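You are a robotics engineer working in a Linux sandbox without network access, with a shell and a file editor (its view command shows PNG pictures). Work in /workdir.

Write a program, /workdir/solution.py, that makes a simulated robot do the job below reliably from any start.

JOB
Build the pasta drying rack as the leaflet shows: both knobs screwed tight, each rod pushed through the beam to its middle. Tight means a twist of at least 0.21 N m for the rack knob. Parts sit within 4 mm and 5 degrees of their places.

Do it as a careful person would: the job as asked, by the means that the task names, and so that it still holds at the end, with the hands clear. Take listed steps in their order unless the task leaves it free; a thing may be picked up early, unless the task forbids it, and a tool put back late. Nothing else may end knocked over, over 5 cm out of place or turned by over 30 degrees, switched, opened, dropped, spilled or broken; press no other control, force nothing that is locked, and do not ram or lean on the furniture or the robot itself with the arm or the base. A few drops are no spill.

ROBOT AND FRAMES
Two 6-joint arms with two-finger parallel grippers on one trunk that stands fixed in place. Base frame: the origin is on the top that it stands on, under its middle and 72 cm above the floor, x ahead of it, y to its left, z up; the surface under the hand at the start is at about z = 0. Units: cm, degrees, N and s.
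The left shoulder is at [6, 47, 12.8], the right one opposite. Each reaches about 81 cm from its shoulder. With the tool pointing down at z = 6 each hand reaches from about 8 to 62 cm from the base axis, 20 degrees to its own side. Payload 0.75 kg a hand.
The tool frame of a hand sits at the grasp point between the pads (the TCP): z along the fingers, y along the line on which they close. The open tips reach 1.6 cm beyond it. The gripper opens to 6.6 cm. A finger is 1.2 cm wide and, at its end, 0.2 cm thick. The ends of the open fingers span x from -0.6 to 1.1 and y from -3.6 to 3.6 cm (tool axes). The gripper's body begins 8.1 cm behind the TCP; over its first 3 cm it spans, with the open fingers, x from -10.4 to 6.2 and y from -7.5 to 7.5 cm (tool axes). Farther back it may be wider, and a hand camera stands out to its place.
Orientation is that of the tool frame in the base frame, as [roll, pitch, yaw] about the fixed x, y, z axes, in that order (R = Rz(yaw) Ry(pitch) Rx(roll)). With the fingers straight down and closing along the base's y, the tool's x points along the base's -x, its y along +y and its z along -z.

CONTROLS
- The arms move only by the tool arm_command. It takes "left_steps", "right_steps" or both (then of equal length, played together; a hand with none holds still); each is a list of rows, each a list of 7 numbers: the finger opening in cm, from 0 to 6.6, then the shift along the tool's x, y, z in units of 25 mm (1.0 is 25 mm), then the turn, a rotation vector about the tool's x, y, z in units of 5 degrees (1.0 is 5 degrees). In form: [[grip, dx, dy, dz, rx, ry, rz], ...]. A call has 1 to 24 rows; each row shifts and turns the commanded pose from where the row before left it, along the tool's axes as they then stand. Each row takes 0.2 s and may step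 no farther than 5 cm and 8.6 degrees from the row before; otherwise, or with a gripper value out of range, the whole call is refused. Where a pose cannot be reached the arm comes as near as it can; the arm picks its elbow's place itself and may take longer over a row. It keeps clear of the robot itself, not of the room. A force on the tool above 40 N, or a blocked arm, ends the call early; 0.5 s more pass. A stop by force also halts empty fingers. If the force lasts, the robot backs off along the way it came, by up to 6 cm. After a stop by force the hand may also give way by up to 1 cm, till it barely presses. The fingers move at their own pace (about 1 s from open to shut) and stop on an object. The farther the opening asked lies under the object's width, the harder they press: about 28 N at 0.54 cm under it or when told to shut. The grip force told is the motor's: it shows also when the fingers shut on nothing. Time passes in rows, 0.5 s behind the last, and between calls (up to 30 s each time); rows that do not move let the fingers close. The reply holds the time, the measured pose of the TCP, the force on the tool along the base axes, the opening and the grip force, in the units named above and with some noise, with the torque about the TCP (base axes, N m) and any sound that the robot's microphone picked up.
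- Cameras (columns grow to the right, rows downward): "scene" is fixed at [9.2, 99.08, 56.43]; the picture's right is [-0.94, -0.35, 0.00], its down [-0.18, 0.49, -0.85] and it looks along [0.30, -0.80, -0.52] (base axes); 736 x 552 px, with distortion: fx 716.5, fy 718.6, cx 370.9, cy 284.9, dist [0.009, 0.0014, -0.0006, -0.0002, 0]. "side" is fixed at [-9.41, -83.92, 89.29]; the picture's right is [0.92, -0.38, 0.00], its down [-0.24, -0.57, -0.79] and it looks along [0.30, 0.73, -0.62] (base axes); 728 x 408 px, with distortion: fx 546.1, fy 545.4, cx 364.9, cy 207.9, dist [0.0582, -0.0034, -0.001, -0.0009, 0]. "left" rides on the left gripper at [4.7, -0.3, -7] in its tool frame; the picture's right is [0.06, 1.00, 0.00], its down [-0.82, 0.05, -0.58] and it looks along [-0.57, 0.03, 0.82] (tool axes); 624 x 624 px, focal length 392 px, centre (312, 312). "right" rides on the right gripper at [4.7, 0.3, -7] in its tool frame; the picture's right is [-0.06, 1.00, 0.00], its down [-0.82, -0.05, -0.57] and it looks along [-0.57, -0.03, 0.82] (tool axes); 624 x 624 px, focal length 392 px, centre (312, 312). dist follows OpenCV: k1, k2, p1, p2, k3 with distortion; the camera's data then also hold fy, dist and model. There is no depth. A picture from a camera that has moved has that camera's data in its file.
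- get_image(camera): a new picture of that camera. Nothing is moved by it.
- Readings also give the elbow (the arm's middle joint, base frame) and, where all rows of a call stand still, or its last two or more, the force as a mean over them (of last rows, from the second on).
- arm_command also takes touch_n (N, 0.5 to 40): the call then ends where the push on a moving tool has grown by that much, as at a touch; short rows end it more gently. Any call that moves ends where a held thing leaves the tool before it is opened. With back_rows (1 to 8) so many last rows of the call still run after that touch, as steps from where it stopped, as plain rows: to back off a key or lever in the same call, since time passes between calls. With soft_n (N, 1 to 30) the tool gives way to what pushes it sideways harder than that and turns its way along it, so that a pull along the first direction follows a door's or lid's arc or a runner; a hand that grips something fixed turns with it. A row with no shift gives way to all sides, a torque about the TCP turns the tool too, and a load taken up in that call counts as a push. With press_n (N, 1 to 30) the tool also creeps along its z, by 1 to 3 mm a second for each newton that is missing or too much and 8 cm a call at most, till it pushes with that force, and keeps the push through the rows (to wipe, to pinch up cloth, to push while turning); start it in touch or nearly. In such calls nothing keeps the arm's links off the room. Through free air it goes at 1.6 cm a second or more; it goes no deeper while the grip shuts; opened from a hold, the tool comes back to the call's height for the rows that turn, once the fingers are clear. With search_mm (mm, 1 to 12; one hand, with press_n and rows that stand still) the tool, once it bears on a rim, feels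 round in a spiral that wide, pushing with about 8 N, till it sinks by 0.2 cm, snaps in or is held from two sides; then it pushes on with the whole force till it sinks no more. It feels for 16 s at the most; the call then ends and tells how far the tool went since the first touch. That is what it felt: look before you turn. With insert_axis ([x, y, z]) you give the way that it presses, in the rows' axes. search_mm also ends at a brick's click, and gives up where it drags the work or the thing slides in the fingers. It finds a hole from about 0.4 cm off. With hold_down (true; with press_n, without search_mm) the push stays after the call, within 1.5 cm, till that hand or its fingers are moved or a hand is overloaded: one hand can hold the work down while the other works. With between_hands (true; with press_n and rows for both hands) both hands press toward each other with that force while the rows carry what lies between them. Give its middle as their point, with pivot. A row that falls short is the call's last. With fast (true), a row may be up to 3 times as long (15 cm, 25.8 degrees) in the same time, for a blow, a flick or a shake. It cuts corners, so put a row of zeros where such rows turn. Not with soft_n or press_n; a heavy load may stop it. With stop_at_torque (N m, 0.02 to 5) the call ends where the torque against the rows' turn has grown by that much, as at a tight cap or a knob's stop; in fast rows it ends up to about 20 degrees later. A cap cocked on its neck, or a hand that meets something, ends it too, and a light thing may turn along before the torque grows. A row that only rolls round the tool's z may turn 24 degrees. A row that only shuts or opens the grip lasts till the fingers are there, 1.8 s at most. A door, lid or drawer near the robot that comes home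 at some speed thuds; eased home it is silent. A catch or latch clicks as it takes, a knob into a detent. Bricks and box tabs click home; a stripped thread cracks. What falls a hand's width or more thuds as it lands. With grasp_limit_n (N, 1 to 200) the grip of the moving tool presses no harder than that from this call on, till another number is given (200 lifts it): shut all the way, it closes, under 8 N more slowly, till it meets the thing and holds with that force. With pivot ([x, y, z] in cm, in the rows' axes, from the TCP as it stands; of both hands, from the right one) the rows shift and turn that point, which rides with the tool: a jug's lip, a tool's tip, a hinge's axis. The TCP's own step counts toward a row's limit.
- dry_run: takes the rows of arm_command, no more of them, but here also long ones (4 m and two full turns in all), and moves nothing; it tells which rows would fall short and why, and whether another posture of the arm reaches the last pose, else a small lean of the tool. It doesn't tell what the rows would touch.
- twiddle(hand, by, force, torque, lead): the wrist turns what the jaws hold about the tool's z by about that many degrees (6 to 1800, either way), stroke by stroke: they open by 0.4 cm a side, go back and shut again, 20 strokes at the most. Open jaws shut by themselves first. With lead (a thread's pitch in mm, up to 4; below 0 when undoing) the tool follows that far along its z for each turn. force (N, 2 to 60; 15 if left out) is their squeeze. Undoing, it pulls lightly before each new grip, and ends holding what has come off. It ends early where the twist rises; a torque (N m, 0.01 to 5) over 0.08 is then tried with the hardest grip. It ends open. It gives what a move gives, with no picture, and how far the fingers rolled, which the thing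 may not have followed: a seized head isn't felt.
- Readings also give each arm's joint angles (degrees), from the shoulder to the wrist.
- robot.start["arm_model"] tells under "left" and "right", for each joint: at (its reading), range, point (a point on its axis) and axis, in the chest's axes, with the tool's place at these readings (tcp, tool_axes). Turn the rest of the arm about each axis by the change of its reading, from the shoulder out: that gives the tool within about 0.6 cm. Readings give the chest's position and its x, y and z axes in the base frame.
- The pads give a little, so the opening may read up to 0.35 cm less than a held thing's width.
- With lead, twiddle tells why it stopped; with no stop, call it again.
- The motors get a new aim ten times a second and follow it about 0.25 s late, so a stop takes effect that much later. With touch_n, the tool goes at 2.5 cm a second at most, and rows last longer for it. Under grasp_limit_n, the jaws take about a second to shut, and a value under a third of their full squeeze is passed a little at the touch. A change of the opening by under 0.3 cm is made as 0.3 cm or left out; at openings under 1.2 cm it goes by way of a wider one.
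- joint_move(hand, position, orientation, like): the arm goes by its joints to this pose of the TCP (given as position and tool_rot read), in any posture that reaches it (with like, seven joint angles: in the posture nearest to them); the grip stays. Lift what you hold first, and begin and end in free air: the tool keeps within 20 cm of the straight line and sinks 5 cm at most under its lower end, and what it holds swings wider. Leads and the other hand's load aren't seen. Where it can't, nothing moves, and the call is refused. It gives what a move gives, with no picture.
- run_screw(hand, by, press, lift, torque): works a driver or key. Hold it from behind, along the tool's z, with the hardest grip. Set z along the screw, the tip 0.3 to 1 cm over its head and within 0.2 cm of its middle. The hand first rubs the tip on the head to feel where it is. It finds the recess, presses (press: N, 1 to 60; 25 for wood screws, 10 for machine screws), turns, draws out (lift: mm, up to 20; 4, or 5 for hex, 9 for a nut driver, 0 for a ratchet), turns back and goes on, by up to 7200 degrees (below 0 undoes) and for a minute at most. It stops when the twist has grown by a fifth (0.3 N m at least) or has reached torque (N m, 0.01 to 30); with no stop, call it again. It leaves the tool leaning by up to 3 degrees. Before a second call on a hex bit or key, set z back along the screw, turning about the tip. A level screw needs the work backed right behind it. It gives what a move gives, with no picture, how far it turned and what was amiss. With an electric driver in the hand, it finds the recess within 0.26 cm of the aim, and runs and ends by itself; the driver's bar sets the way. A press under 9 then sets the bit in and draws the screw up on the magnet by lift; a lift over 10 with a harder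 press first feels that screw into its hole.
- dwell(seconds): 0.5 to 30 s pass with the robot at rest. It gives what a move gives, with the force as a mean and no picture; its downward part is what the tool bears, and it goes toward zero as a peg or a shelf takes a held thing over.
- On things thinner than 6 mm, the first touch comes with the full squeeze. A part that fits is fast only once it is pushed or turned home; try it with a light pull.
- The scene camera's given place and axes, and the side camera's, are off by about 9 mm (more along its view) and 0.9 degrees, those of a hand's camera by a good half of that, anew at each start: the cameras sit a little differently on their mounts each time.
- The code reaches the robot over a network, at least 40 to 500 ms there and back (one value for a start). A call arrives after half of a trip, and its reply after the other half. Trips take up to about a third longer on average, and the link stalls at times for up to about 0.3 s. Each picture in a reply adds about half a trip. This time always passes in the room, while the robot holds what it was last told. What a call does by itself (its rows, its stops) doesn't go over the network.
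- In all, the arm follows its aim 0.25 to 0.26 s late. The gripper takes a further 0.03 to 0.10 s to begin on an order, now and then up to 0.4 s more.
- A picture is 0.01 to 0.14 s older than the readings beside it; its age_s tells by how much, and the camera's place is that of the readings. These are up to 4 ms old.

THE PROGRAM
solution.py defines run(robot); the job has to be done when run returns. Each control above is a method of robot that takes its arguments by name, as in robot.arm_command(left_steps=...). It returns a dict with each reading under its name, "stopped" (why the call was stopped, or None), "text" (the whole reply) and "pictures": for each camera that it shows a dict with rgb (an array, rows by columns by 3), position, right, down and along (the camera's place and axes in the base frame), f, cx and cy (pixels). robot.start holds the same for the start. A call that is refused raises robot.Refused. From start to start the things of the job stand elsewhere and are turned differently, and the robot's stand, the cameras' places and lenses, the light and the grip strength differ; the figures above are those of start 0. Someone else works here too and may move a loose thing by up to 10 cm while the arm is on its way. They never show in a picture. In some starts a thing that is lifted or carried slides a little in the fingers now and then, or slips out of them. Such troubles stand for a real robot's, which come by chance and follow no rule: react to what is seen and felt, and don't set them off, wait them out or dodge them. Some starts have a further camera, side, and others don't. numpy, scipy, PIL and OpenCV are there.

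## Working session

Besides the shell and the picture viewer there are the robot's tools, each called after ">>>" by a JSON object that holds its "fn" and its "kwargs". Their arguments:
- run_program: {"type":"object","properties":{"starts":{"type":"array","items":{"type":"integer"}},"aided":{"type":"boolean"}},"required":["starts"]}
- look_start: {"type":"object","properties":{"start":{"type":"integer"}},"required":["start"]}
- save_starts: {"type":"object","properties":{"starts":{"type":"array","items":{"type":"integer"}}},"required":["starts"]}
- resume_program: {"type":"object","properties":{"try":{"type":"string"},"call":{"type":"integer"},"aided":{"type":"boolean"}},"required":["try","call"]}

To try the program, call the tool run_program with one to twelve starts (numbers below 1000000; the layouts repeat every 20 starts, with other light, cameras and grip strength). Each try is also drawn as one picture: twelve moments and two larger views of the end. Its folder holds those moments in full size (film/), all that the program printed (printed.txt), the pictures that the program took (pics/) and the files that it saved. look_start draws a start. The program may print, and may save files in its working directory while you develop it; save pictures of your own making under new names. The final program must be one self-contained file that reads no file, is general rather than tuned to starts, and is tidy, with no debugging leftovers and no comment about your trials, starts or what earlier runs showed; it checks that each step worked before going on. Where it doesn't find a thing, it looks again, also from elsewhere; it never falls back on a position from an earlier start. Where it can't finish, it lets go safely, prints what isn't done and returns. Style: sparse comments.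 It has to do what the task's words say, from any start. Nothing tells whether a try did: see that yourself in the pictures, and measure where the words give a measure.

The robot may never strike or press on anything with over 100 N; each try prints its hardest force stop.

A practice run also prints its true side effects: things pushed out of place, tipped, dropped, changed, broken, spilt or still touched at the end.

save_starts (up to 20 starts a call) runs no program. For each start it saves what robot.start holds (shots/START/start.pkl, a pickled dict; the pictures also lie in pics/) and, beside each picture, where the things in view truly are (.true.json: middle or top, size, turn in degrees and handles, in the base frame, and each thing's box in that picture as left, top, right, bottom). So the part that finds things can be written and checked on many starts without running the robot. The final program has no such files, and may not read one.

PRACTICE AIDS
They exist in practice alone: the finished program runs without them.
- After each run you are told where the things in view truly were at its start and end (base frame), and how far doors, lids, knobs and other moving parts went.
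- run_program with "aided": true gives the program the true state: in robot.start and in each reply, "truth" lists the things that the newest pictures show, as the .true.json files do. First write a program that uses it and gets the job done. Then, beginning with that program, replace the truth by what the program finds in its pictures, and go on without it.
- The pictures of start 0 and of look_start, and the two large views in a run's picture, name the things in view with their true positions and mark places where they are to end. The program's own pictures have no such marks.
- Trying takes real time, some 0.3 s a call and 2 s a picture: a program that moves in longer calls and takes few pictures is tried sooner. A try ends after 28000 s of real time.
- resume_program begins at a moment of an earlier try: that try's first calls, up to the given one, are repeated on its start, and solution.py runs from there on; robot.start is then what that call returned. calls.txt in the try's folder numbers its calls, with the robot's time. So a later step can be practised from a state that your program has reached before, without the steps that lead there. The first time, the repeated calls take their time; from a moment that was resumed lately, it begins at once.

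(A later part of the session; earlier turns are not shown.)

```bash
cd /workdir; cat src/c_zfinding.py src/d_arm.py
```

```text
# Finding parts: the pictures are laid flat on the table and searched for each part's footprint.

CELL = 0.25
GROUND = np.stack(np.meshgrid(np.arange(-3, 60, CELL), np.arange(-44, 76, CELL), indexing="ij"), -1)
CORNERS = np.array(list(itertools.product((-1, 1), repeat=3)))
RESTING = {"base": rot(-90 * Z), "beam": rot(-90 * Z), "post": rot(90 * Y), "rod": np.eye(3), "knob": np.eye(3)}
# The height at which each kind is laid out, then those at which it may lie after a fall.
LEVELS = {"base": (1.3,), "beam": (1.4, 2.7, 4), "post": (1.1, 2.4, 3.7), "rod": (1.7, 0.5, 3), "knob": (1.2, 2.4, 3.8)}


def plan_view(views, kind, known, height):
    """From -0.5 (table) to 0.5 (the part's colour); 0 where the table is hidden."""
    points = np.dstack([GROUND, np.full(GROUND.shape[:2], height)])
    total, weights = 0, 1e-12
    for view in views:
        free = view.free.copy()
        for part in known:
            corners = np.clip(view.pixels(apply(view.relative(part), CORNERS * (part.half + 0.25))), -2e4, 2e4)
            cv2.fillConvexPoly(free, cv2.convexHull(corners.round().astype(np.int32)), 0)
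        sight, pixels = view.pose[:3, 3] - points, view.project(points)
        weight = sight[..., 2] ** 6 / norm(sight, axis=-1) ** 8 * (sample(free, pixels) > 0.99)
        colour = np.clip(view.red * 5 - 0.9, 0, 1) if kind == "knob" else view.wood
        total, weights = total + weight * (sample(colour, pixels) - 0.5), weights + weight
    return (total / weights).astype(np.float32)


def footprint(kind, yaw):
    length, width, height = np.abs(RESTING[kind] @ SIZES[kind])
    gap, count = 0.2 * height + 0.15, int((length / 2 + 3) / CELL)
    cells = np.stack(np.meshgrid(*[np.arange(-count, count + 1) * CELL] * 2, indexing="ij"), -1)
    along, across = np.moveaxis(np.abs(cells @ spin(2, yaw)[:2, :2]), -1, 0) - [[[length / 2]], [[width / 2]]]
    inside = (along < -0.2) & (across < -0.15)
    sides = (along < 0) & (across > gap) & (across < gap + 0.8)
    ends = (across < 0) & (along > gap) & (along < gap + 1.2)
    return (inside / inside.sum() - 0.65 * sides / sides.sum() - 0.35 * ends / ends.sum()).astype(np.float32)


def candidates(views, kind, known, height, least=0.4, most=20):
    """Parts of that kind where the pictures suggest one, the likeliest first."""
    plan = plan_view(views, kind, known, height)
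    yaws = np.arange(-90, 90, 180 if kind == "knob" else 2.5)
    scores = np.array([cv2.filter2D(plan, -1, footprint(kind, yaw), borderType=cv2.BORDER_CONSTANT) for yaw in yaws])
    best, which = scores.max(0), scores.argmax(0)
    R = RESTING[kind]
    for _ in range(most):
        cell = np.unravel_index(best.argmax(), best.shape)
        if best[cell] < least:
            return
        turn = spin(2, yaws[which[cell]] + 180 * (kind in ("base", "beam") and yaws[which[cell]] < 0))
        part = Part(kind, pose(turn @ R, (*GROUND[cell], height)))
        best[np.all(np.abs((GROUND - GROUND[cell]) @ turn[:2, :2]) < np.abs(R @ part.half)[:2] + 1.2, -1)] = 0
        yield part


def stud_evidence(views, post, others):
    """Above zero where the pictures show the stud at the post's +z end, below zero for the other end."""
    evidence = 0
    for view, end in itertools.product(views, (1, -1)):
        M = view.relative(post)
        axis = apply(M, np.outer(np.linspace(12, 14.5, 10), end * Z))
        across = unit(np.cross(axis, M[:3, 2]))
        pixels = view.pixels(axis[:, None] + across[:, None] * np.linspace(-0.7, 0.7, 15)[:, None])
        backs = [(other, inv(view.relative(other))) for other in others if other is not post]
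        hidden = any(other.lines_up(back[:3, 3], apply(back, axis))[0].any() for other, back in backs)
        if not hidden and axis[:, 2].min() > 2 and sample(view.free, pixels).min() > 0.99:
            grey = np.log(sample(view.grey, pixels) + 20)
            evidence += end * (min(np.median(np.abs(np.diff(grey[:, 2:-2], 2)).sum(1)), 0.45) - 0.15)
    return evidence


# Arms

SAG = np.array([0, 0.58, 0.45, 1.4, 0.6, 0])


class Arm:
    """One arm. Its poses are true ones: the readings corrected by the joints' biases, found by calibration."""

    def __init__(self, cell, name):
        self.cell, self.name = cell, name
        start = cell.reading
        model, picture = start["arm_model"][name], start["pictures"][name]
        self.used = [0, 1, 3, 4, 5, 6]
        shoulder, elbow, wrist = np.array(model["point"])[[1, 3, 5]]
        self.shoulder = shoulder + start["chest position"]
        self.lengths = norm([elbow - shoulder, wrist - elbow, model["tcp"] - wrist], axis=1)
        self.signs = np.array([model["axis"][0][2], 1, 1] * 2).round()
        self.signs[5] = self.signs[0]
        self.limits = np.array(model["range"])[self.used]
        upper = rot(-Z * self.signs[0] * model["at"][0]) @ (elbow - shoulder)
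        self.crook = np.degrees(np.arctan2(upper[0], upper[2])) - model["at"][1]
        self.bias, self.offset, self.calibrated, self.wood_hue = np.zeros(6), np.zeros(3), False, 0.6
        self.refresh()
        self.grip, self.command, self.adrift, self.blocked = min(6.6, self.width), self.tool, True, False
        axes = square(np.column_stack([picture["right"], picture["down"], picture["along"]]))
        self.mount = self.given_mount = inv(self.tool) @ pose(axes, picture["position"])
        # A joint comes to rest off its aim by its sag, less its frictional play along the way it moved.
        # Both grow with the weight on it; lag holds what is left of the two, learnt from each move.
        self.lag = np.tile([0, 0.17], (6, 1))
        self.lag_doubt = np.tile(np.diag([0.3, 0.1]) ** 2, (6, 1, 1))

    def refresh(self):
        """Takes in the readings; joint angles and tool pose together are finer than either."""
        read = {key: self.cell.reading[f"{self.name}_{key}"]
                for key in ("joint angles", "tool_rot", "position", "width", "force", "wrist_torque")}
        q = np.array(read["joint angles"])[self.used] * self.signs
        told = pose(Rotation.from_euler("xyz", read["tool_rot"], degrees=True).as_matrix(), read["position"])
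        misses = np.array([untwist(M) for M in inv(told) @ self.tool_at(q + np.eye(7, 6, -1) * 0.1, 0)]) * np.repeat([4, 1], 3)
        slopes = (misses[1:] - misses[0]) / 0.1
        self.read_joints = q - np.linalg.solve(slopes @ slopes.T + np.eye(6), slopes @ misses[0])
        self.joints = self.read_joints + self.bias
        self.tool = self.tool_at(self.joints)
        self.width, self.force, self.torque = read["width"], norm(read["force"]), self.tool[:3, 2] @ read["wrist_torque"]

    @property
    def pose(self):
        return self.tool

    def links(self, q, offset=None):
        """Elbow, wrist and tool pose, for one posture or an array of them."""
        q = np.moveaxis(np.asarray(q, float), -1, 0)
        plane = spin(2, q[0])
        elbow = self.shoulder + (self.offset if offset is None else offset)
        elbow = elbow + self.lengths[0] * (plane @ spin(1, q[1] + self.crook))[..., 2]
        fore = plane @ spin(1, q[1] + q[2])
        wrist = elbow + self.lengths[1] * fore[..., 2]
        tool = np.zeros(wrist.shape[:-1] + (4, 4))
        tool[..., :3, :3] = fore @ spin(2, q[3]) @ spin(1, q[4]) @ spin(2, q[5])
        tool[..., :3, 3] = wrist + self.lengths[2] * tool[..., :3, 2]
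        tool[..., 3, 3] = 1
        return elbow, wrist, tool

    def tool_at(self, q, offset=None):
        return self.links(q, offset)[2]

    def posture(self, tool, slack=0):
        """The joint angles for a tool pose, elbow up and wrist bent; None where it is out of reach."""
        upper, fore, hand = self.lengths
        wrist = tool[:3, 3] - hand * tool[:3, 2] - self.shoulder - self.offset
        far = norm(wrist)
        if not 12 < far < upper + fore - 0.02:
            return None
        lean = angle(Z, wrist) - np.degrees(np.arccos((upper ** 2 + far ** 2 - fore ** 2) / (2 * upper * far)))
        bend = 180 - np.degrees(np.arccos((upper ** 2 + fore ** 2 - far ** 2) / (2 * upper * fore)))
        R = (spin(2, heading(wrist)) @ spin(1, lean + bend)).T @ tool[:3, :3]
        q = np.array([heading(wrist), lean - self.crook, bend + self.crook,
                      heading(R[:, 2]), angle(Z, R[:, 2]), heading([-R[2, 0], R[2, 1]])])
        return q if self.slack(q) > slack else None

    def slack(self, q):
        """Degrees to spare before a joint limit, a straight or folded arm, or a wrist over the shoulder."""
        outreach = self.lengths[:2] @ np.sin(np.radians([q[1] + self.crook, q[1] + q[2]]))
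        q = q - self.bias
        return min(np.min(q - self.limits[:, 0]) - 3, np.min(self.limits[:, 1] - q) - 3,
                   q[4] - 14, q[2] - self.crook - 12, 157 - q[2], 2 * outreach - 10)

    def burden(self, q):
        """The arm's weight on each joint, in units of a 30 cm lever."""
        elbow, _, tool = self.links(q[..., None, :] + np.eye(7, 6, -1))
        height = (tool @ [0, 0, -10, 1])[..., 2] + elbow[..., 2] / 2
        return np.degrees(height[..., :1] - height[..., 1:]) / 30

    def look(self):
        return View(self, self.cell.picture(self.name))

    def send(self, rows, **options):
        for first in range(0, len(rows), 24):
            steps, began = np.round(rows[first:first + 24], 5), self.cell.reading["t"]
            reply = self.cell.call("arm_command", **{self.name + "_steps": steps.tolist()}, **options)
            for row in steps:
                self.command = self.command @ twist(row[1:] * np.repeat([2.5, 5], 3))
            measured = self.tool_at(self.read_joints, 0)
            cut_short = reply["t"] - began < 0.2 * len(steps) + 0.35 or norm((measured - self.command)[:3, 3]) > 4
            self.blocked = bool(reply["stopped"]) or self.force > 24
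            if reply["stopped"] or cut_short:
                note("  stop", self.name, cut_short, reply["t"] - began, len(steps), (measured - self.command)[:3, 3])
                self.command, self.adrift = measured, True
            self.cell.check_hold(self)
            if self.blocked or cut_short:
                return True
        return False

    def anchor(self, lift=0):
        """Rows count from the commanded pose, which a stop leaves unknown: this sets it anew."""
        aim = shift(lift * Z) @ self.tool_at(self.read_joints - SAG * self.burden(self.joints), 0)
        with contextlib.suppress(self.cell.robot.Refused):
            self.cell.call("joint_move", hand=self.name, position=aim[:3, 3].tolist(),
                           orientation=Rotation.from_matrix(aim[:3, :3]).as_euler("xyz", degrees=True).tolist(),
                           like=self.cell.reading[self.name + "_joint angles"])
            self.command, self.adrift, self.lag[:, 0] = aim, False, 0
        note("  anchor", self.name, not self.adrift, untwist(inv(aim) @ self.tool_at(self.read_joints, 0)))

    def drive(self, path, free=True, rest=0):
        """Through these postures, one a row, with the joints' sag and play allowed for."""
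        before, burden = self.joints, self.burden(path)
        way = np.tanh(np.diff([before, *path], axis=0) * len(path) / 0.04)
        sag, play = SAG * burden, 0.3 * np.abs(burden)
        aims = path - self.bias - sag - self.lag[:, 0] + way * (play + self.lag[:, 1])
        rows, last = [], self.command
        for goal in self.tool_at(aims, 0):
            x = untwist(inv(last) @ goal)
            count = int(max(norm(x[:3]) / 4.9, norm(x[3:]) / 8.5)) + 1
            for after in [blend(last, goal, (k + 1) / count) for k in range(count)]:
                rows.append([self.grip, *untwist(inv(last) @ after) / np.repeat([2.5, 5], 3)])
                last = after
        stopped = self.send(rows + [[self.grip] + [0] * 6] * rest)
        self.lag_doubt += np.diag(np.square([0.04, 0.01] + np.array([0.01, 0.002]) * min(np.abs(self.joints - before).max(), 25)))
        if free and not stopped:
            went = self.joints - ([before] * 5 + list(path))[-6]
            ways = np.where(np.abs(went) > 0.05, np.sign(went), way[-1].round())
            self.learn_lag(self.read_joints - aims[-1] - sag[-1] + ways * play[-1], ways)
        return stopped

    def learn_lag(self, offsets, ways):
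        for j in np.flatnonzero(ways):
            slope, doubt = np.array([1, -ways[j]]), self.lag_doubt[j]
            gain = doubt @ slope / (slope @ doubt @ slope + 0.08 ** 2)
            self.lag[j] += gain * np.clip(offsets[j] - slope @ self.lag[j], -1, 1)
            doubt -= np.outer(gain, slope @ doubt)
        self.lag[:, 1] = np.clip(self.lag[:, 1], 0, 0.6)
        self.adrift |= np.abs(self.lag[:, 0]).max() > 1.2

    def line(self, goal, speed):
        x = untwist(inv(self.tool) @ goal)
        count = int(max(norm(x[:3]) / speed, norm(x[3:]) / (3 * speed))) + 1
        return [blend(self.tool, goal, (k + 1) / count) for k in range(count)]

    def trace(self, tools, free=True, rest=0):
        """Through these poses. A way meant to be free is taken back if something blocks it."""
        path = [self.posture(tool, -7) for tool in tools]
        if any(q is None for q in path) or np.abs(np.diff([self.joints] + path, axis=0)).max() > 60:
            raise Trouble(f"the {self.name} arm cannot reach {tools[-1][:3, 3].round()}")
        before = self.joints
        blocked = self.drive(np.array(path), free, rest)
        if blocked and free:
            note("  blocked", self.force, untwist(inv(tools[-1]) @ self.tool))
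            self.drive(np.linspace(self.joints, before, 6)[1:], False)
            raise Trouble(f"something blocks the {self.name} hand")
        return blocked

    def move(self, goal, speed=1.5, **options):
        """Straight to a pose, by at most speed cm a row."""
        return self.trace(self.line(goal, speed), **options)

    def withdraw(self):
        """Back along the fingers, as far as the reach allows."""
        tools = list(itertools.takewhile(lambda tool: self.posture(tool, -3) is not None, self.line(self.tool @ shift(-5 * Z), 0.9)))
        if tools:
            self.trace(tools, False)

    def follow(self, path):
        """Along straight lines in joint space."""
        postures = []
        for a, b in zip([self.joints] + path, path):
            ends = self.tool_at(np.linspace(a, b, 9))
            count = int(max(np.abs(b - a).max() / 6, norm(np.diff(ends[:, :3, 3], axis=0), axis=1).sum() / 3)) + 2
            s = np.arange(1, count + 1) / count
            postures += list(a + np.outer(s - 0.1 * np.sin(2 * np.pi * s), b - a))
        return self.drive(np.array(postures))

    def settle(self, goal, point=(0, 0, 0), within=0.08, tries=6):
        """Nudges the hand till a point of the tool's frame is where it would be at the goal."""
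        for _ in range(tries):
            if norm(apply(goal, point) - apply(self.tool, point)) < within and norm(untwist(inv(goal) @ self.tool)[3:]) < 0.5:
                return True
            self.trace(self.line(goal, 0.5), rest=2)
        return False

    def roll(self, degrees, step, rest=0, **options):
        count = int(np.ceil(abs(degrees) / step))
        return self.send([[self.grip, 0, 0, 0, 0, 0, degrees / count / 5]] * count + [[self.grip] + [0] * 6] * rest, **options)

    def jaws(self, opening, squeeze=200):
        if opening != self.grip:
            self.grip = opening
            self.send([[opening, 0, 0, 0, 0, 0, 0]], grasp_limit_n=squeeze)
            self.lag_doubt[:, 0, 0] += 0.1 ** 2


def calibrate(arms, sightings, base):
    """Joint biases, camera mounts and the base's place, from where the cameras stood relative to the base."""
    start = base.pose
    spreads = np.r_[20, 20, 40, ([1, 0.6, 0.6, 3, 3, 4] + [0.5, 0.5, 0.8, 0.6, 0.6, 0.6] + [0.1] * 3) * len(arms)]

    def unpack(x):
        return dict(zip(arms, x[3:].reshape(-1, 15))), start @ twist([x[0], x[1], 0, 0, 0, x[2]])

    def residuals(x):
        own, place = unpack(x)
        out = [x / spreads]
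        for view, seen, whiten in sightings:
            a = own[view.arm]
            camera = view.arm.tool_at(view.joints + a[:6], a[12:]) @ view.arm.given_mount @ twist(a[6:12])
            out.append(whiten @ untwist(inv(place @ seen) @ camera))
        return np.concatenate(out)

    x = np.concatenate([np.zeros(3)] + [np.r_[arm.bias, untwist(inv(arm.given_mount) @ arm.mount), arm.offset] for arm in arms])
    for _ in range(6):
        r = residuals(x)
        misses = norm(r[len(x):].reshape(-1, 6), axis=1)
        weight = np.r_[np.ones(len(x)), np.repeat(1 / np.hypot(1, misses / 4), 6)]
        slopes = np.array([residuals(x + step) - r for step in np.eye(len(x)) * 1e-3]).T / 1e-3
        x -= np.linalg.lstsq(slopes * weight[:, None], r * weight)[0]
    own, base.pose = unpack(x)
    for arm, a in own.items():
        arm.bias, arm.mount, arm.offset = a[:6], arm.given_mount @ twist(a[6:12]), a[12:]
        arm.refresh()
    return misses
```

```bash
cd /workdir; cat src/d_planning.py src/e_cell.py
```

```text
# Keeping clear. Arms and loads are balls (x, y, z, radius); everything else is boxes.

FINGER_BALLS = np.array([[0.0, 0.1, 1.35, 0.25], [0.6, 0.1, 1.35, 0.25], [-0.2, 0.4, 0.3, 0.4], [0.7, 0.4, 0.3, 0.4],
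                         [-0.5, 0.9, -1.3, 0.8], [0.7, 0.9, -1.3, 0.8], [-0.9, 1.6, -3.3, 1.3], [0.8, 1.6, -3.3, 1.3],
                         [-0.9, 2.0, -5.3, 1.5], [0.8, 2.0, -5.3, 1.5]])
HAND_BALLS = np.array([[0, y, -7.4, 1.9] for y in (-6, -3, 0, 3, 6)] +
                      [[0, 0, -10.5, 3.7], [0, 0, -14, 3.4], [0, 0, -17, 3.3],
                       [-8.2, 0, -11.6, 3.1], [-4.8, 0, -11.6, 2.2], [5.0, 0, -7.8, 1.6]])


def box_distance(M, half, balls):
    d = np.abs(apply(inv(M), balls[..., :3])) - half
    return norm(np.maximum(d, 0), axis=-1) + np.minimum(d.max(-1), 0) - balls[..., 3]


def ball_distance(a, b):
    return (norm(a[..., :, None, :3] - b[..., None, :, :3], axis=-1) - a[..., :, None, 3] - b[..., None, :, 3]).min((-1, -2))


def part_balls(part):
    k = np.argmax(part.half)
    radius = np.sort(part.half)[1] * (1.0 if part.kind in ("rod", "knob") else 1.3)
    reach = part.half[k] - radius
    along = np.linspace(-reach, reach + STUD_LENGTH * (part.kind == "post"), int(reach) + 1)
    return np.c_[np.outer(along, np.eye(3)[k]), np.full(len(along), radius)]


def moved(M, balls):
    centres = np.einsum("...ij,nj->...ni", M[..., :3, :3], balls[:, :3]) + M[..., None, :3, 3]
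    return np.concatenate([centres, np.broadcast_to(balls[:, 3:], centres.shape[:-1] + (1,))], -1)


def hand_balls(opening):
    finger = FINGER_BALLS + [0, opening / 2, 0, 0]
    return np.vstack([finger, finger * [1, -1, 1, 1], HAND_BALLS])


def link_balls(a, b):
    centres = a[..., None, :] + np.linspace(0, 1, 7)[:, None] * (b - a)[..., None, :]
    return np.concatenate([centres, np.full(centres.shape[:-1] + (1,), 3.4)], -1)


class Room:
    """What is known to stand on the table, and ways for the arms between it."""

    def __init__(self, arms):
        self.arms, self.parts, self.fixtures = arms, [], {}
        self.random = np.random.default_rng(0)
        self.fixtures["mast"] = (shift(-2, 0, 30), np.array([6, 4.5, 30]))
        self.set_bounds(47, 100, -18)
        self.feet = np.array([[*arm.shoulder[:2], z, 8.7] for arm in arms for z in (2, 6, 10)])

    def set_bounds(self, back, left, right):
        """The leaflet leans behind the parts, and other things stand to their right."""
        self.fixtures["leaflet"] = (pose(rot(-45 * Y), (back, left - 100, 0)) @ shift(-30 * Z), np.array([60, 100, 30]))
        self.fixtures["others"] = (shift(45, right - 40, 0), np.array([27, 40, 11]))

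    def load(self, arm):
        return [part for part in self.parts if part.holder is arm]

    def balls(self, arm, q, opening=None, skip=()):
        elbow, wrist, tool = arm.links(q)
        hand = [hand_balls(arm.width if opening is None else opening)]
        hand += [moved(part.place, part_balls(part)) for part in self.load(arm) if part not in skip]
        return moved(tool, np.vstack(hand)), link_balls(elbow, wrist), link_balls(arm.shoulder + 0 * elbow, elbow)

    def clearance(self, arm, q, opening=None, skip=()):
        """The least gap around the arm and its load, for one posture or an array of them."""
        hand, fore, upper = self.balls(arm, q, opening, skip)
        body = np.concatenate([hand, fore], -2)
        boxes = [box for name, box in self.fixtures.items() if name not in skip]
        boxes += [part.box for part in self.parts if part.holder not in self.arms and part not in skip]
        gaps = [box_distance(M, half, body).min(-1) for M, half in boxes]
        gaps += [ball_distance(hand, upper), ball_distance(hand, self.feet), (body[..., 2] - body[..., 3]).min(-1)]
        for other in self.arms:
            if other is not arm and other not in skip:
                gaps.append(ball_distance(body, np.vstack(self.balls(other, other.joints, None, skip))) - 1)
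        return np.min(gaps, 0)

    def route(self, arm, goal, skip=(), margin=2.5):
        """Postures that lead to the goal in straight, clear legs."""
        start = arm.joints
        ends = [(q, self.clearance(arm, q, skip=skip)) for q in (start, goal)]

        def clear(a, b):
            qs = np.linspace(a, b, int(np.abs(b - a).max() / 2) + 2)
            need = np.min([gap - 0.3 + 0.1 * np.abs(qs - q).max(1) for q, gap in ends], 0)
            return np.all(self.clearance(arm, qs, skip=skip) > np.minimum(need, margin))

        if clear(start, goal):
            return [goal]
        trees, best = [[[start]], [[goal]]], []
        for k in range(900):
            spread = np.array([1, 1, 1, 1.5, 1.2, 1.5]) * min(10 + k / 5, 40)
            via = start + self.random.random() * (goal - start) + self.random.normal(size=6) * spread
            if arm.slack(via) < 3 or self.clearance(arm, via, skip=skip) < margin:
                continue
            legs = [next((path + [via] for path in sorted(tree, key=lambda p: norm(p[-1] - via) + 30 * len(p))[:3]
                          if clear(path[-1], via)), None) for tree in trees]
            if all(legs):
                best.append(legs[0] + legs[1][-2::-1])
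                if len(best) == 5:
                    break
            else:
                for tree, leg in zip(trees, legs):
                    tree += [leg] if leg else []
        if not best:
            raise Trouble(f"no clear way for the {arm.name} arm")
        return min(best, key=lambda path: norm(np.diff(path, axis=0), axis=1).sum())[1:]

    def fits(self, arm, tools, gap, opening=None, skip=()):
        """Whether the arm can go through these poses, which lie close together."""
        path = []
        for tool in tools:
            path.append(arm.posture(tool))
            if path[-1] is None or np.abs(path[-1] - path[-2:][0]).max() > 35:
                return False
        return self.clearance(arm, np.array(path), opening, skip).min() > gap

    def travel(self, arm, tool, skip=()):
        goal = arm.posture(tool, -3)
        for lift in (0, 0, 5) if goal is not None else ():
            if arm.adrift and (lift or self.clearance(arm, arm.joints) > 1):
                arm.anchor(lift)
            if not arm.follow(self.route(arm, goal, skip)) and norm((arm.tool - tool)[:3, 3]) < 2.5:
                return
            arm.adrift = True
            if arm.blocked:
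                break
        raise Trouble(f"the {arm.name} arm did not get to {tool[:3, 3].round()}")

    def viewpoints(self, arm, target, distance, direction, stray):
        """Postures, with their lines of sight, in which the camera sees the target past the fingers."""
        sight = rot(-17 * Y) @ Z
        for k in range(300):
            along = rot(self.random.normal(size=3) * stray * k / 580) @ unit(np.asarray(direction, float))
            R = rot(along * self.random.uniform(-180, 180)) @ swing(sight, along)
            q = arm.posture(pose(R, target - distance * along - R @ arm.mount[:3, 3]), 7)
            if q is not None:
                yield q, along

    def vantage(self, arm, points, distance, direction, stray=50):
        """A tool pose from which the camera looks about that way, with as many of the points in sight as can be."""
        points = np.reshape(points, (-1, 3))

        def cost(option):
            seen = apply(inv(arm.tool_at(option[0]) @ arm.mount), points)
            right, down = seen[:, :2].T / seen[:, 2]
            hidden = (np.maximum(np.abs(right), np.abs(down)) > 0.74) | (down > -0.27) & (np.abs(right) > 0.27)
            return angle(option[1], direction) + 0.06 * norm(option[0] - arm.joints) + 50 * hidden.mean()

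        for q, _ in sorted(self.viewpoints(arm, points.mean(0), distance, direction, stray), key=cost):
            if self.clearance(arm, q) > 3:
                return arm.tool_at(q)
        raise Trouble(f"the {arm.name} camera finds no place to look from")


# The cell: both arms, the room, and what every step needs

NEAR, WIDE = (8, 5, 3, 3), (20, 12, 8, 5, 3, 3)
HOMES = {"left": pose(DOWN, (24, 56, 30)), "right": pose(DOWN, (26, -26, 24))}
COUNTS = {"knob": 2, "beam": 1, "post": 2, "rod": 7}
OPENINGS = {"post": 4.2, "beam": 5.0, "knob": 5.0, "rod": 2.8}
WIDTHS = {"post": 2.13, "beam": 2.75, "knob": 2.87, "rod": 0.9}
SURVEY = [[(40, 50), (20, 50), (20, 22), (42, 20)], [(36, -4), (28, -22)]]
LYING, FALLEN = (1, 1, 0.05, 0.1, 0.1, 5), (1, 1, 1, 5, 5, 5)


def on_table(part, spread=LYING):
    if spread is FALLEN and part.kind != "knob":
        return spread_about(lengthwise(part.spine[-1] - part.spine[0], part.pose[:3, 3]), part, (1, 1, 1, 2, 5, 5))
    return spread_about(shift(part.pose[:3, 3]), part, spread)


def in_fingers(part):
    return spread_about(part.holder.tool @ shift(Z), part, (0.4, 0.15, 0.4, 0.3, 4, 0.6))


def squared(part):
    """A held part's place once the pads have centred it and lie flat on it."""
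    M = part.place
    if part.kind in ("rod", "knob"):
        k = 0 if part.kind == "rod" else 2
        M = pose(swing(DOWN[:, k], M[:3, k] * -np.sign(M[k, k])) @ DOWN, M[:3, 3])
    across = M[:3, np.argmax(np.abs(M[1, :3]))]
    M = about(Z, swing(across, Y * np.sign(across[1]))) @ M
    return shift(-M[1, 3] * Y) @ M


def lengthwise(axis, origin):
    """A frame with its x along the axis and its y level."""
    level = rot(heading(axis) * Z)
    return pose(swing(level[:, 0], axis) @ level, origin)


def grasps(arm, part):
    """Tool poses for taking a part, the best first."""
    M = part.pose
    if part.kind == "post":
        for lean, skew in itertools.product((36, 28, 18), (0, 4, -4, 7, -7, 10, -10)):
            frame = lengthwise(M[:3, 2], apply(M, -4 * Z) + Z * (1 + abs(skew) / 50))
            yield frame @ pose(rot(skew / 2 * Z) @ rot(skew * X) @ rot(lean * Y) @ rot(180 * Z) @ DOWN)
    elif part.kind == "beam":
        for lean in (20, 12, 4):
            yield lengthwise(-M[:3, 1], M[:3, 3] + 0.7 * Z) @ pose(rot(-lean * Y) @ DOWN)
    elif part.kind == "knob":
        outward = heading(M[:3, 3] - arm.shoulder)
        for yaw in sorted(range(-180, 180, 20), key=abs):
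            yield pose(rot((outward + yaw) * Z) @ DOWN, M[:3, 3] + 1.1 * Z)
    else:
        along, lean, side = (-3.5, 12, -1) if arm.name == "left" else (6.5, 0, 1)
        away = M[:3, 0] * np.sign(M[0, 0])
        depths = (0.6, 0.9, 1.15, 1.35)[:3 + part.astray * (not part.holder)]
        for axis, roll, depth in itertools.product((away, -away), (0, 10, -10, 20, -20, 30, -30, -40), depths):
            R = rot(side * roll * X) @ rot(-lean * Y) @ DOWN
            yield lengthwise(axis, M[:3, 3]) @ pose(R, along * X) @ shift(-depth * Z)


def makeshift_grasps(arm, part):
    """Tool poses that serve only for moving a long part to a better place."""
    axis, depths = unit(part.spine[-1] - part.spine[0]), (0.7, 1.1, 1.35) if part.kind == "rod" else (0.8, 1.4)
    rolls = (0, 20, -20, 35, -35) if part.kind == "rod" else (0,)
    for along, side, lean, roll, depth in itertools.product((0, 3, -3, 6, -6, 9, -9), (1, -1), (0, 20, -20), rolls, depths):
        yield lengthwise(side * axis, part.pose[:3, 3]) @ pose(rot(roll * X) @ rot(lean * Y) @ DOWN, along * X) @ shift(-depth * Z)


class Cell:
    def __init__(self, robot):
        self.robot, self.reading = robot, robot.start
        self.arms = self.left, self.right = Arm(self, "left"), Arm(self, "right")
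        self.room, self.base, self.spots = Room(self.arms), None, {}

    def call(self, name, **arguments):
        self.reading = getattr(self.robot, name)(**arguments)
        for arm in self.arms:
            arm.refresh()
        return self.reading

    def picture(self, camera):
        return self.robot.get_image(camera=camera)["pictures"][camera]

    def check_hold(self, arm):
        for part in self.room.load(arm):
            if arm.width < WIDTHS.get(part.kind, 2) - 0.5:
                part.hand_to(None)
                note("  SLIP", part.kind, "t", self.reading["t"], part.pose[:3, 3])
                raise Trouble(f"the {part.kind} slipped out of the {arm.name} hand")

    def loose(self, kind):
        return [part for part in self.room.parts if part.kind == kind and not part.holder]

    def missing(self):
        return sum(COUNTS.values()) - sum(part is not self.base and not part.ghost for part in self.room.parts)

    def parked(self, arm):
        return norm((arm.tool - HOMES[arm.name])[:3, 3]) < 3

    def park(self, arm):
        if not self.parked(arm):
            self.room.travel(arm, HOMES[arm.name])

    def look_from(self, arm, tool, opening=None):
        arm.jaws(arm.grip if opening is None else opening)
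        self.room.travel(arm, tool)
        self.call("dwell", seconds=0.5)
        return arm.look()

    def look_at(self, arm, target, distance, direction, stray=50):
        return self.look_from(arm, self.room.vantage(arm, target, distance, direction, stray))

    def fit(self, views, spreads, others=None, **options):
        for view in views:
            view.pose = view.tool @ view.arm.mount
        return Fit(views, spreads, others or self.room.parts, **options)

    def align(self, views, spreads, **options):
        """A fit after which the pictures keep the camera places that it found."""
        fit = self.fit(views, spreads, **options)
        for view in views:
            view.tool = view.pose @ inv(view.arm.mount)
        return fit

    def best_fit(self, views, part, spread, places, enough=1.0, searches=(NEAR,), others=None):
        """Fits a part from each of several starting places, till one is good enough; keeps the best."""
        results = []
        for part.place, reaches in itertools.product(places, searches):
            fit = self.fit(views, {part: spread}, others, reaches=reaches)
            if fit.share(part) > enough:
                return fit
            results.append((fit, part.place))
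        fit, part.place = max(results, key=lambda result: result[0].tally[part][0] * result[0].share(part))
        return fit

    def sight_base(self, view):
        """Where the camera stood relative to the base, with the weights of that measurement."""
        start = view.pose
        bases = [self.base] * bool(self.base) + list(candidates([view], "base", [], 1.3, most=1))
        for k, base in itertools.product(range(10), bases):
            view.pose = start @ twist(self.room.random.normal(size=6) * [0.3, 0.3, 1.5, 0.5, 0.5, 0.5] * (k > 1))
            fit = Fit([view], {base: FIXED, view: (2, 2, 1.5, 4, 4, 4)}, reaches=((10, 6, 3, 3), WIDE)[k % 2])
            if fit.share(base) > 0.87 and fit.doubt(view)[3:].max() < 1.6 and np.sum(fit.matched[base][:, 13] == SOCKET) > 8:
                self.base = self.base or base
                top = view.project(apply(base.pose, CORNERS * [4, 12, 0] * np.linspace(0, 1, 9)[:, None, None] + 1.3 * Z))
                hues = sample(view.hue, top)[(sample(view.free, top) > 0.99) & (sample(view.colour, top)[..., 0] < 235)]
                if len(hues) > 10:
                    view.arm.wood_hue = np.median(hues)
                covariance = 2 * fit.covariance[view] + np.diag(np.square([0.01] * 3 + [0.02] * 3))
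                return view, inv(base.pose) @ view.pose, np.linalg.cholesky(inv(covariance)).T
        note("  no sight", view.arm.name)
        return None

    def calibrate(self):
        """Both arms look at the base from postures far apart."""
        room, sightings, self.base = self.room, [], None
        room.fixtures["clutter"] = (shift(30, 0, 0), np.array([40, 90, 7]))
        self.park(self.right)
        for arm in self.arms:
            seen, direction = [], -Z + 0.5 * Y * (arm is self.right)
            for k in range(20):
                if not seen:
                    target = self.base.pose[:3, 3] if self.base else np.array([33, (22, 8, 36)[k % 3], 0])
                    tool = room.vantage(arm, target, 40 - k % 8, rot(8 * (k % 4) * (-1) ** k * Y) @ direction)
                else:
                    target = apply(self.base.pose, (-4 if arm is self.right else (-4, 4)[k % 2]) * Y)
                    postures = np.array([q for q, along in room.viewpoints(arm, target, (33, 26, 29)[k % 3], direction, 55)
                                         if angle(along, -Z) < 52 and room.clearance(arm, q) > 4]).reshape(-1, 6)
                    if not len(postures):
                        continue
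                    novelty = norm((postures[:, None] - seen) * [1.5, 1.5, 1.5, 1, 1, 0.4], axis=-1).min(1)
                    tool = arm.tool_at(postures[np.argsort(novelty)[len(novelty) * 9 // 10]])
                sighting = self.sight_base(self.look_from(arm, tool))
                if sighting:
                    sightings.append(sighting)
                    seen.append(arm.joints)
                    misses = calibrate(self.arms, sightings, self.base)
                    arm.calibrated = len(seen) > 2
                if len(seen) == (8 if arm is self.left else 6):
                    break
            else:
                raise Trouble(f"the {arm.name} camera does not make out the base")
            note(arm.name, misses.round(1), arm.bias, arm.wood_hue)
            self.park(arm)
            if np.sum(misses > 8) > 1:
                raise Trouble("the pictures of the base do not agree")
        room.parts = [self.base]

    def find(self, views, kind, fallen):
        """Adds the missing parts of a kind that the pictures show best."""
        missing, found = COUNTS[kind] - sum(part.kind == kind for part in self.room.parts), []
        levels = LEVELS[kind][:bool(missing) * (3 if fallen else 1)]
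        for part in (part for level in levels for part in candidates(views, kind, self.room.parts, level, *(0.25, 5) * fallen)):
            fit = self.best_fit(views, part, on_table(part, FALLEN if fallen else LYING), [part.place], 0.85, (NEAR, WIDE)[:1 + fallen])
            if fallen: note("  try", kind, fit.share(part), fit.doubt(part)[:3], part.spine[[0, -1]].ravel())
            if fit.share(part) > 0.68 - 0.08 * fallen and part.spine[:, 2].min() > part.half.min() - 0.4 and not part.ghost:
                found.append((fit.share(part), part))
            if not fallen and sum(share > 0.85 for share, _ in found) > missing:
                break
        for share, part in sorted(found, key=lambda entry: -entry[0]):
            if missing and not any(box_distance(*other.box, np.c_[part.spine, [0.2] * 5])[1:-1].max() < 0 for other in self.room.parts):
                if kind == "post" and stud_evidence(views, part, self.room.parts) < 0:
                    part.pose = part.pose @ pose(rot(180 * X))
                self.room.parts.append(part)
                missing -= 1
                note("  found", kind, share, part.pose[:3, 3])

    def survey(self):
        """Finds all loose parts anew. While one is missing, the places where it may be stuck are kept clear of."""
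        room, views = self.room, []
        room.fixtures["clutter"] = (shift(30, 0, 0), np.array([40, 90, 7]))
        for stray in (0, 6, 10):
            for arm, targets in zip(self.arms, SURVEY):
                arm.jaws(6.6)
                for target in targets + stray * room.random.uniform(-1, 1, (len(targets), 2)):
                    views.append(self.look_at(arm, np.r_[target, 0], 42 - stray, -Z, 25 + 3 * stray))
                self.park(arm)
            ghosts = [part for part in room.parts if part.ghost]
            self.find_base(views)
            room.parts = [part for part in room.parts if part is self.base or part.holder]
            for fallen, kind in itertools.product((False, True)[:1 + bool(self.spots)], COUNTS):
                self.find(views, kind, fallen)
            if not self.missing():
                break
            room.parts += ghosts
        del room.fixtures["clutter"]

    def find_base(self, views):
        base, before = self.base, self.base.pose
        guesses = [guess.pose for guess in candidates(views, "base", [], 1.3, most=3)]
        nearby = [before @ twist(x) for x in self.room.random.normal(size=(30, 6)) * [1.5, 1.5, 0, 0, 0, 7]]
        others = [part for part in self.room.parts if part.holder]
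        fit = self.best_fit(views, base, on_table(base), [before] + guesses + nearby, 0.75, (WIDE,), others)
        note("  base", fit.share(base), untwist(inv(before) @ base.pose))
        if fit.share(base) < 0.55:
            base.pose = before
            raise Trouble("the base is not to be seen")

    def locate(self, views, part, spread, least=0.55):
        before = part.place
        fit = self.best_fit(views, part, on_table(part, spread), [before], 0.75, (NEAR, WIDE))
        note("  locate", part.kind, fit.share(part), len(fit.matched[part]), untwist(inv(before) @ part.place), fit.doubt(part)[:3].max())
        if fit.share(part) < least:
            part.place = before
        return bool(fit.share(part) >= least)

    def find_stud(self, arm, post, views):
        for end in (1, -1, 0):
            evidence = stud_evidence(views, post, self.room.parts)
            note("  stud", evidence)
            if abs(evidence) > 0.2:
                post.pose = post.pose @ pose(rot(180 * X * (evidence < 0)))
                return
            views.append(self.look_at(arm, apply(post.pose, 12 * end * Z), 24, -Z))
        raise Trouble("cannot tell the post's ends apart")

    def grasp_for(self, arm, part, choices=grasps):
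        for grasp in choices(arm, part):
            way = [grasp @ shift(-back * Z) for back in (5, 3, 1.5, 0)]
            if self.room.fits(arm, way + [shift(6 * Z) @ grasp], 0.1, OPENINGS[part.kind], [part]):
                return grasp
        return None

    def approach(self, arm, part, choices):
        """Brings the open hand near a part, measuring it on the way; gives the grasp."""
        spread = (0.6, 0.6, 0.6, 2, 2, 2) if part.holder else LYING
        arm.jaws(6.6)
        views = [self.look_at(arm, part.spine, 28, -Z)]
        seen = self.locate(views, part, spread)
        if seen and part.kind == "post":
            self.find_stud(arm, part, views)
        for least in (0.75, 0.5) * seen:
            grasp, before = self.grasp_for(arm, part, choices), part.pose
            if grasp is None:
                raise Trouble(f"there is no room to take the {part.kind}")
            views.append(self.look_from(arm, grasp @ shift(-5 * Z), OPENINGS[part.kind]))
            if self.locate(views[-1:], part, np.minimum(spread, (0.2, 0.2, 0.2, 0.5, 0.5, 0.5)), least):
                return part.pose @ inv(before) @ grasp
            self.locate(views, part, FALLEN, 0.7)
        raise Trouble(f"the {part.kind} is not where it was")

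    def pick(self, arm, part, choices=grasps):
        """Takes a part from where it lies, or from the other hand."""
        giver, grasp = part.holder, self.approach(arm, part, choices)
        arm.move(grasp @ shift(-0.6 * Z), 0.8)
        arm.move(grasp, 0.3, rest=1)
        arm.settle(grasp, within=0.2, tries=2)
        note("  grasp off", untwist(inv(grasp) @ arm.tool), "t", self.reading["t"])
        if norm((arm.tool - grasp)[:3, 3]) < 0.45:
            arm.jaws(0)
        if abs(arm.width - WIDTHS[part.kind]) > 0.3:
            raise Trouble(f"missed the {part.kind}")
        if giver:
            self.let_go(part, arm)
        part.hand_to(arm)
        part.place = squared(part)
        if giver:
            self.park(giver)
        else:
            arm.move(shift(6 * Z) @ arm.tool)

    def in_hand(self, part, view):
        """Measures how a held part sits between the pads."""
        M = part.place = squared(part)
        places = [about(Z, rot(pitch * Y)) @ M for pitch in (0, 5, -5, 10, -10, 16, -16, 23, -23)]
        fit = self.best_fit([view], part, in_fingers(part), places, 0.8, (NEAR, WIDE))
        note("  in hand", part.kind, fit.share(part), len(fit.matched[part]), untwist(inv(M) @ part.place))
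        if fit.share(part) < 0.55:
            part.place = M
            raise Trouble(f"cannot see how the {part.kind} sits in the hand")

    def let_go(self, part, holder):
        arm = part.holder
        part.hand_to(holder)
        arm.jaws(OPENINGS.get(part.kind, OPENINGS["post"]))
        arm.withdraw()

    def put_down(self, part):
        """Lays a held part on one of the spots where the parts were first found."""
        arm, room, spots = part.holder, self.room, self.spots[part.kind]
        if part.kind == "rod":
            spots = spots + [lengthwise(spot[:3, 2], (*spot[:2, 3], 0.5)) for spot in self.spots["post"]]
        yaws = {"post": [0], "knob": range(0, 360, 30)}.get(part.kind, (0, 180))
        rolls = (0, 20, -20, 40, -40) if part.kind == "rod" else [0]
        spots = [spot @ pose(rot(yaw * Z) @ rot(roll * X)) for roll in rolls for spot in spots for yaw in yaws]
        boxes = [other.box for other in room.parts if other is not part]
        for gap, lift, stray in ((0.6, 0.1, 0), (0.6, 0.5, 0), (0.3, 0.5, 1.5), (0.3, 1.2, 3), (-9, 2.5, 3)):
            for spot in spots * (1 + 20 * bool(stray) // len(spots)):
                spot = shift(*room.random.normal(size=2) * stray, lift) @ spot
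                tool, balls = spot @ inv(part.place), moved(spot, part_balls(part))
                if (min(box_distance(*box, balls).min() for box in boxes) > gap and
                        room.fits(arm, [shift(5 * Z) @ tool, tool, tool @ shift(-3 * Z)], 0.05, OPENINGS[part.kind], [part])):
                    room.travel(arm, shift(5 * Z) @ tool)
                    arm.move(tool, 0.5, free=False)
                    self.let_go(part, None)
                    part.pose = shift(-lift * Z) @ spot
                    return
        raise Trouble(f"there is no room to lay the {part.kind} down")

    def back_off(self):
        """Empties the hands and takes them off the work."""
        if self.base:
            self.base.hand_to(None)
        for arm in self.arms:
            if not self.room.load(arm):
                arm.jaws(max(arm.grip, min(arm.width + 1.8, 6.6)))
                if self.room.clearance(arm, arm.joints) < 1:
                    arm.withdraw()
        for arm in self.arms[::-1]:
            for part in self.room.load(arm):
                self.put_down(part)
            self.park(arm)
```

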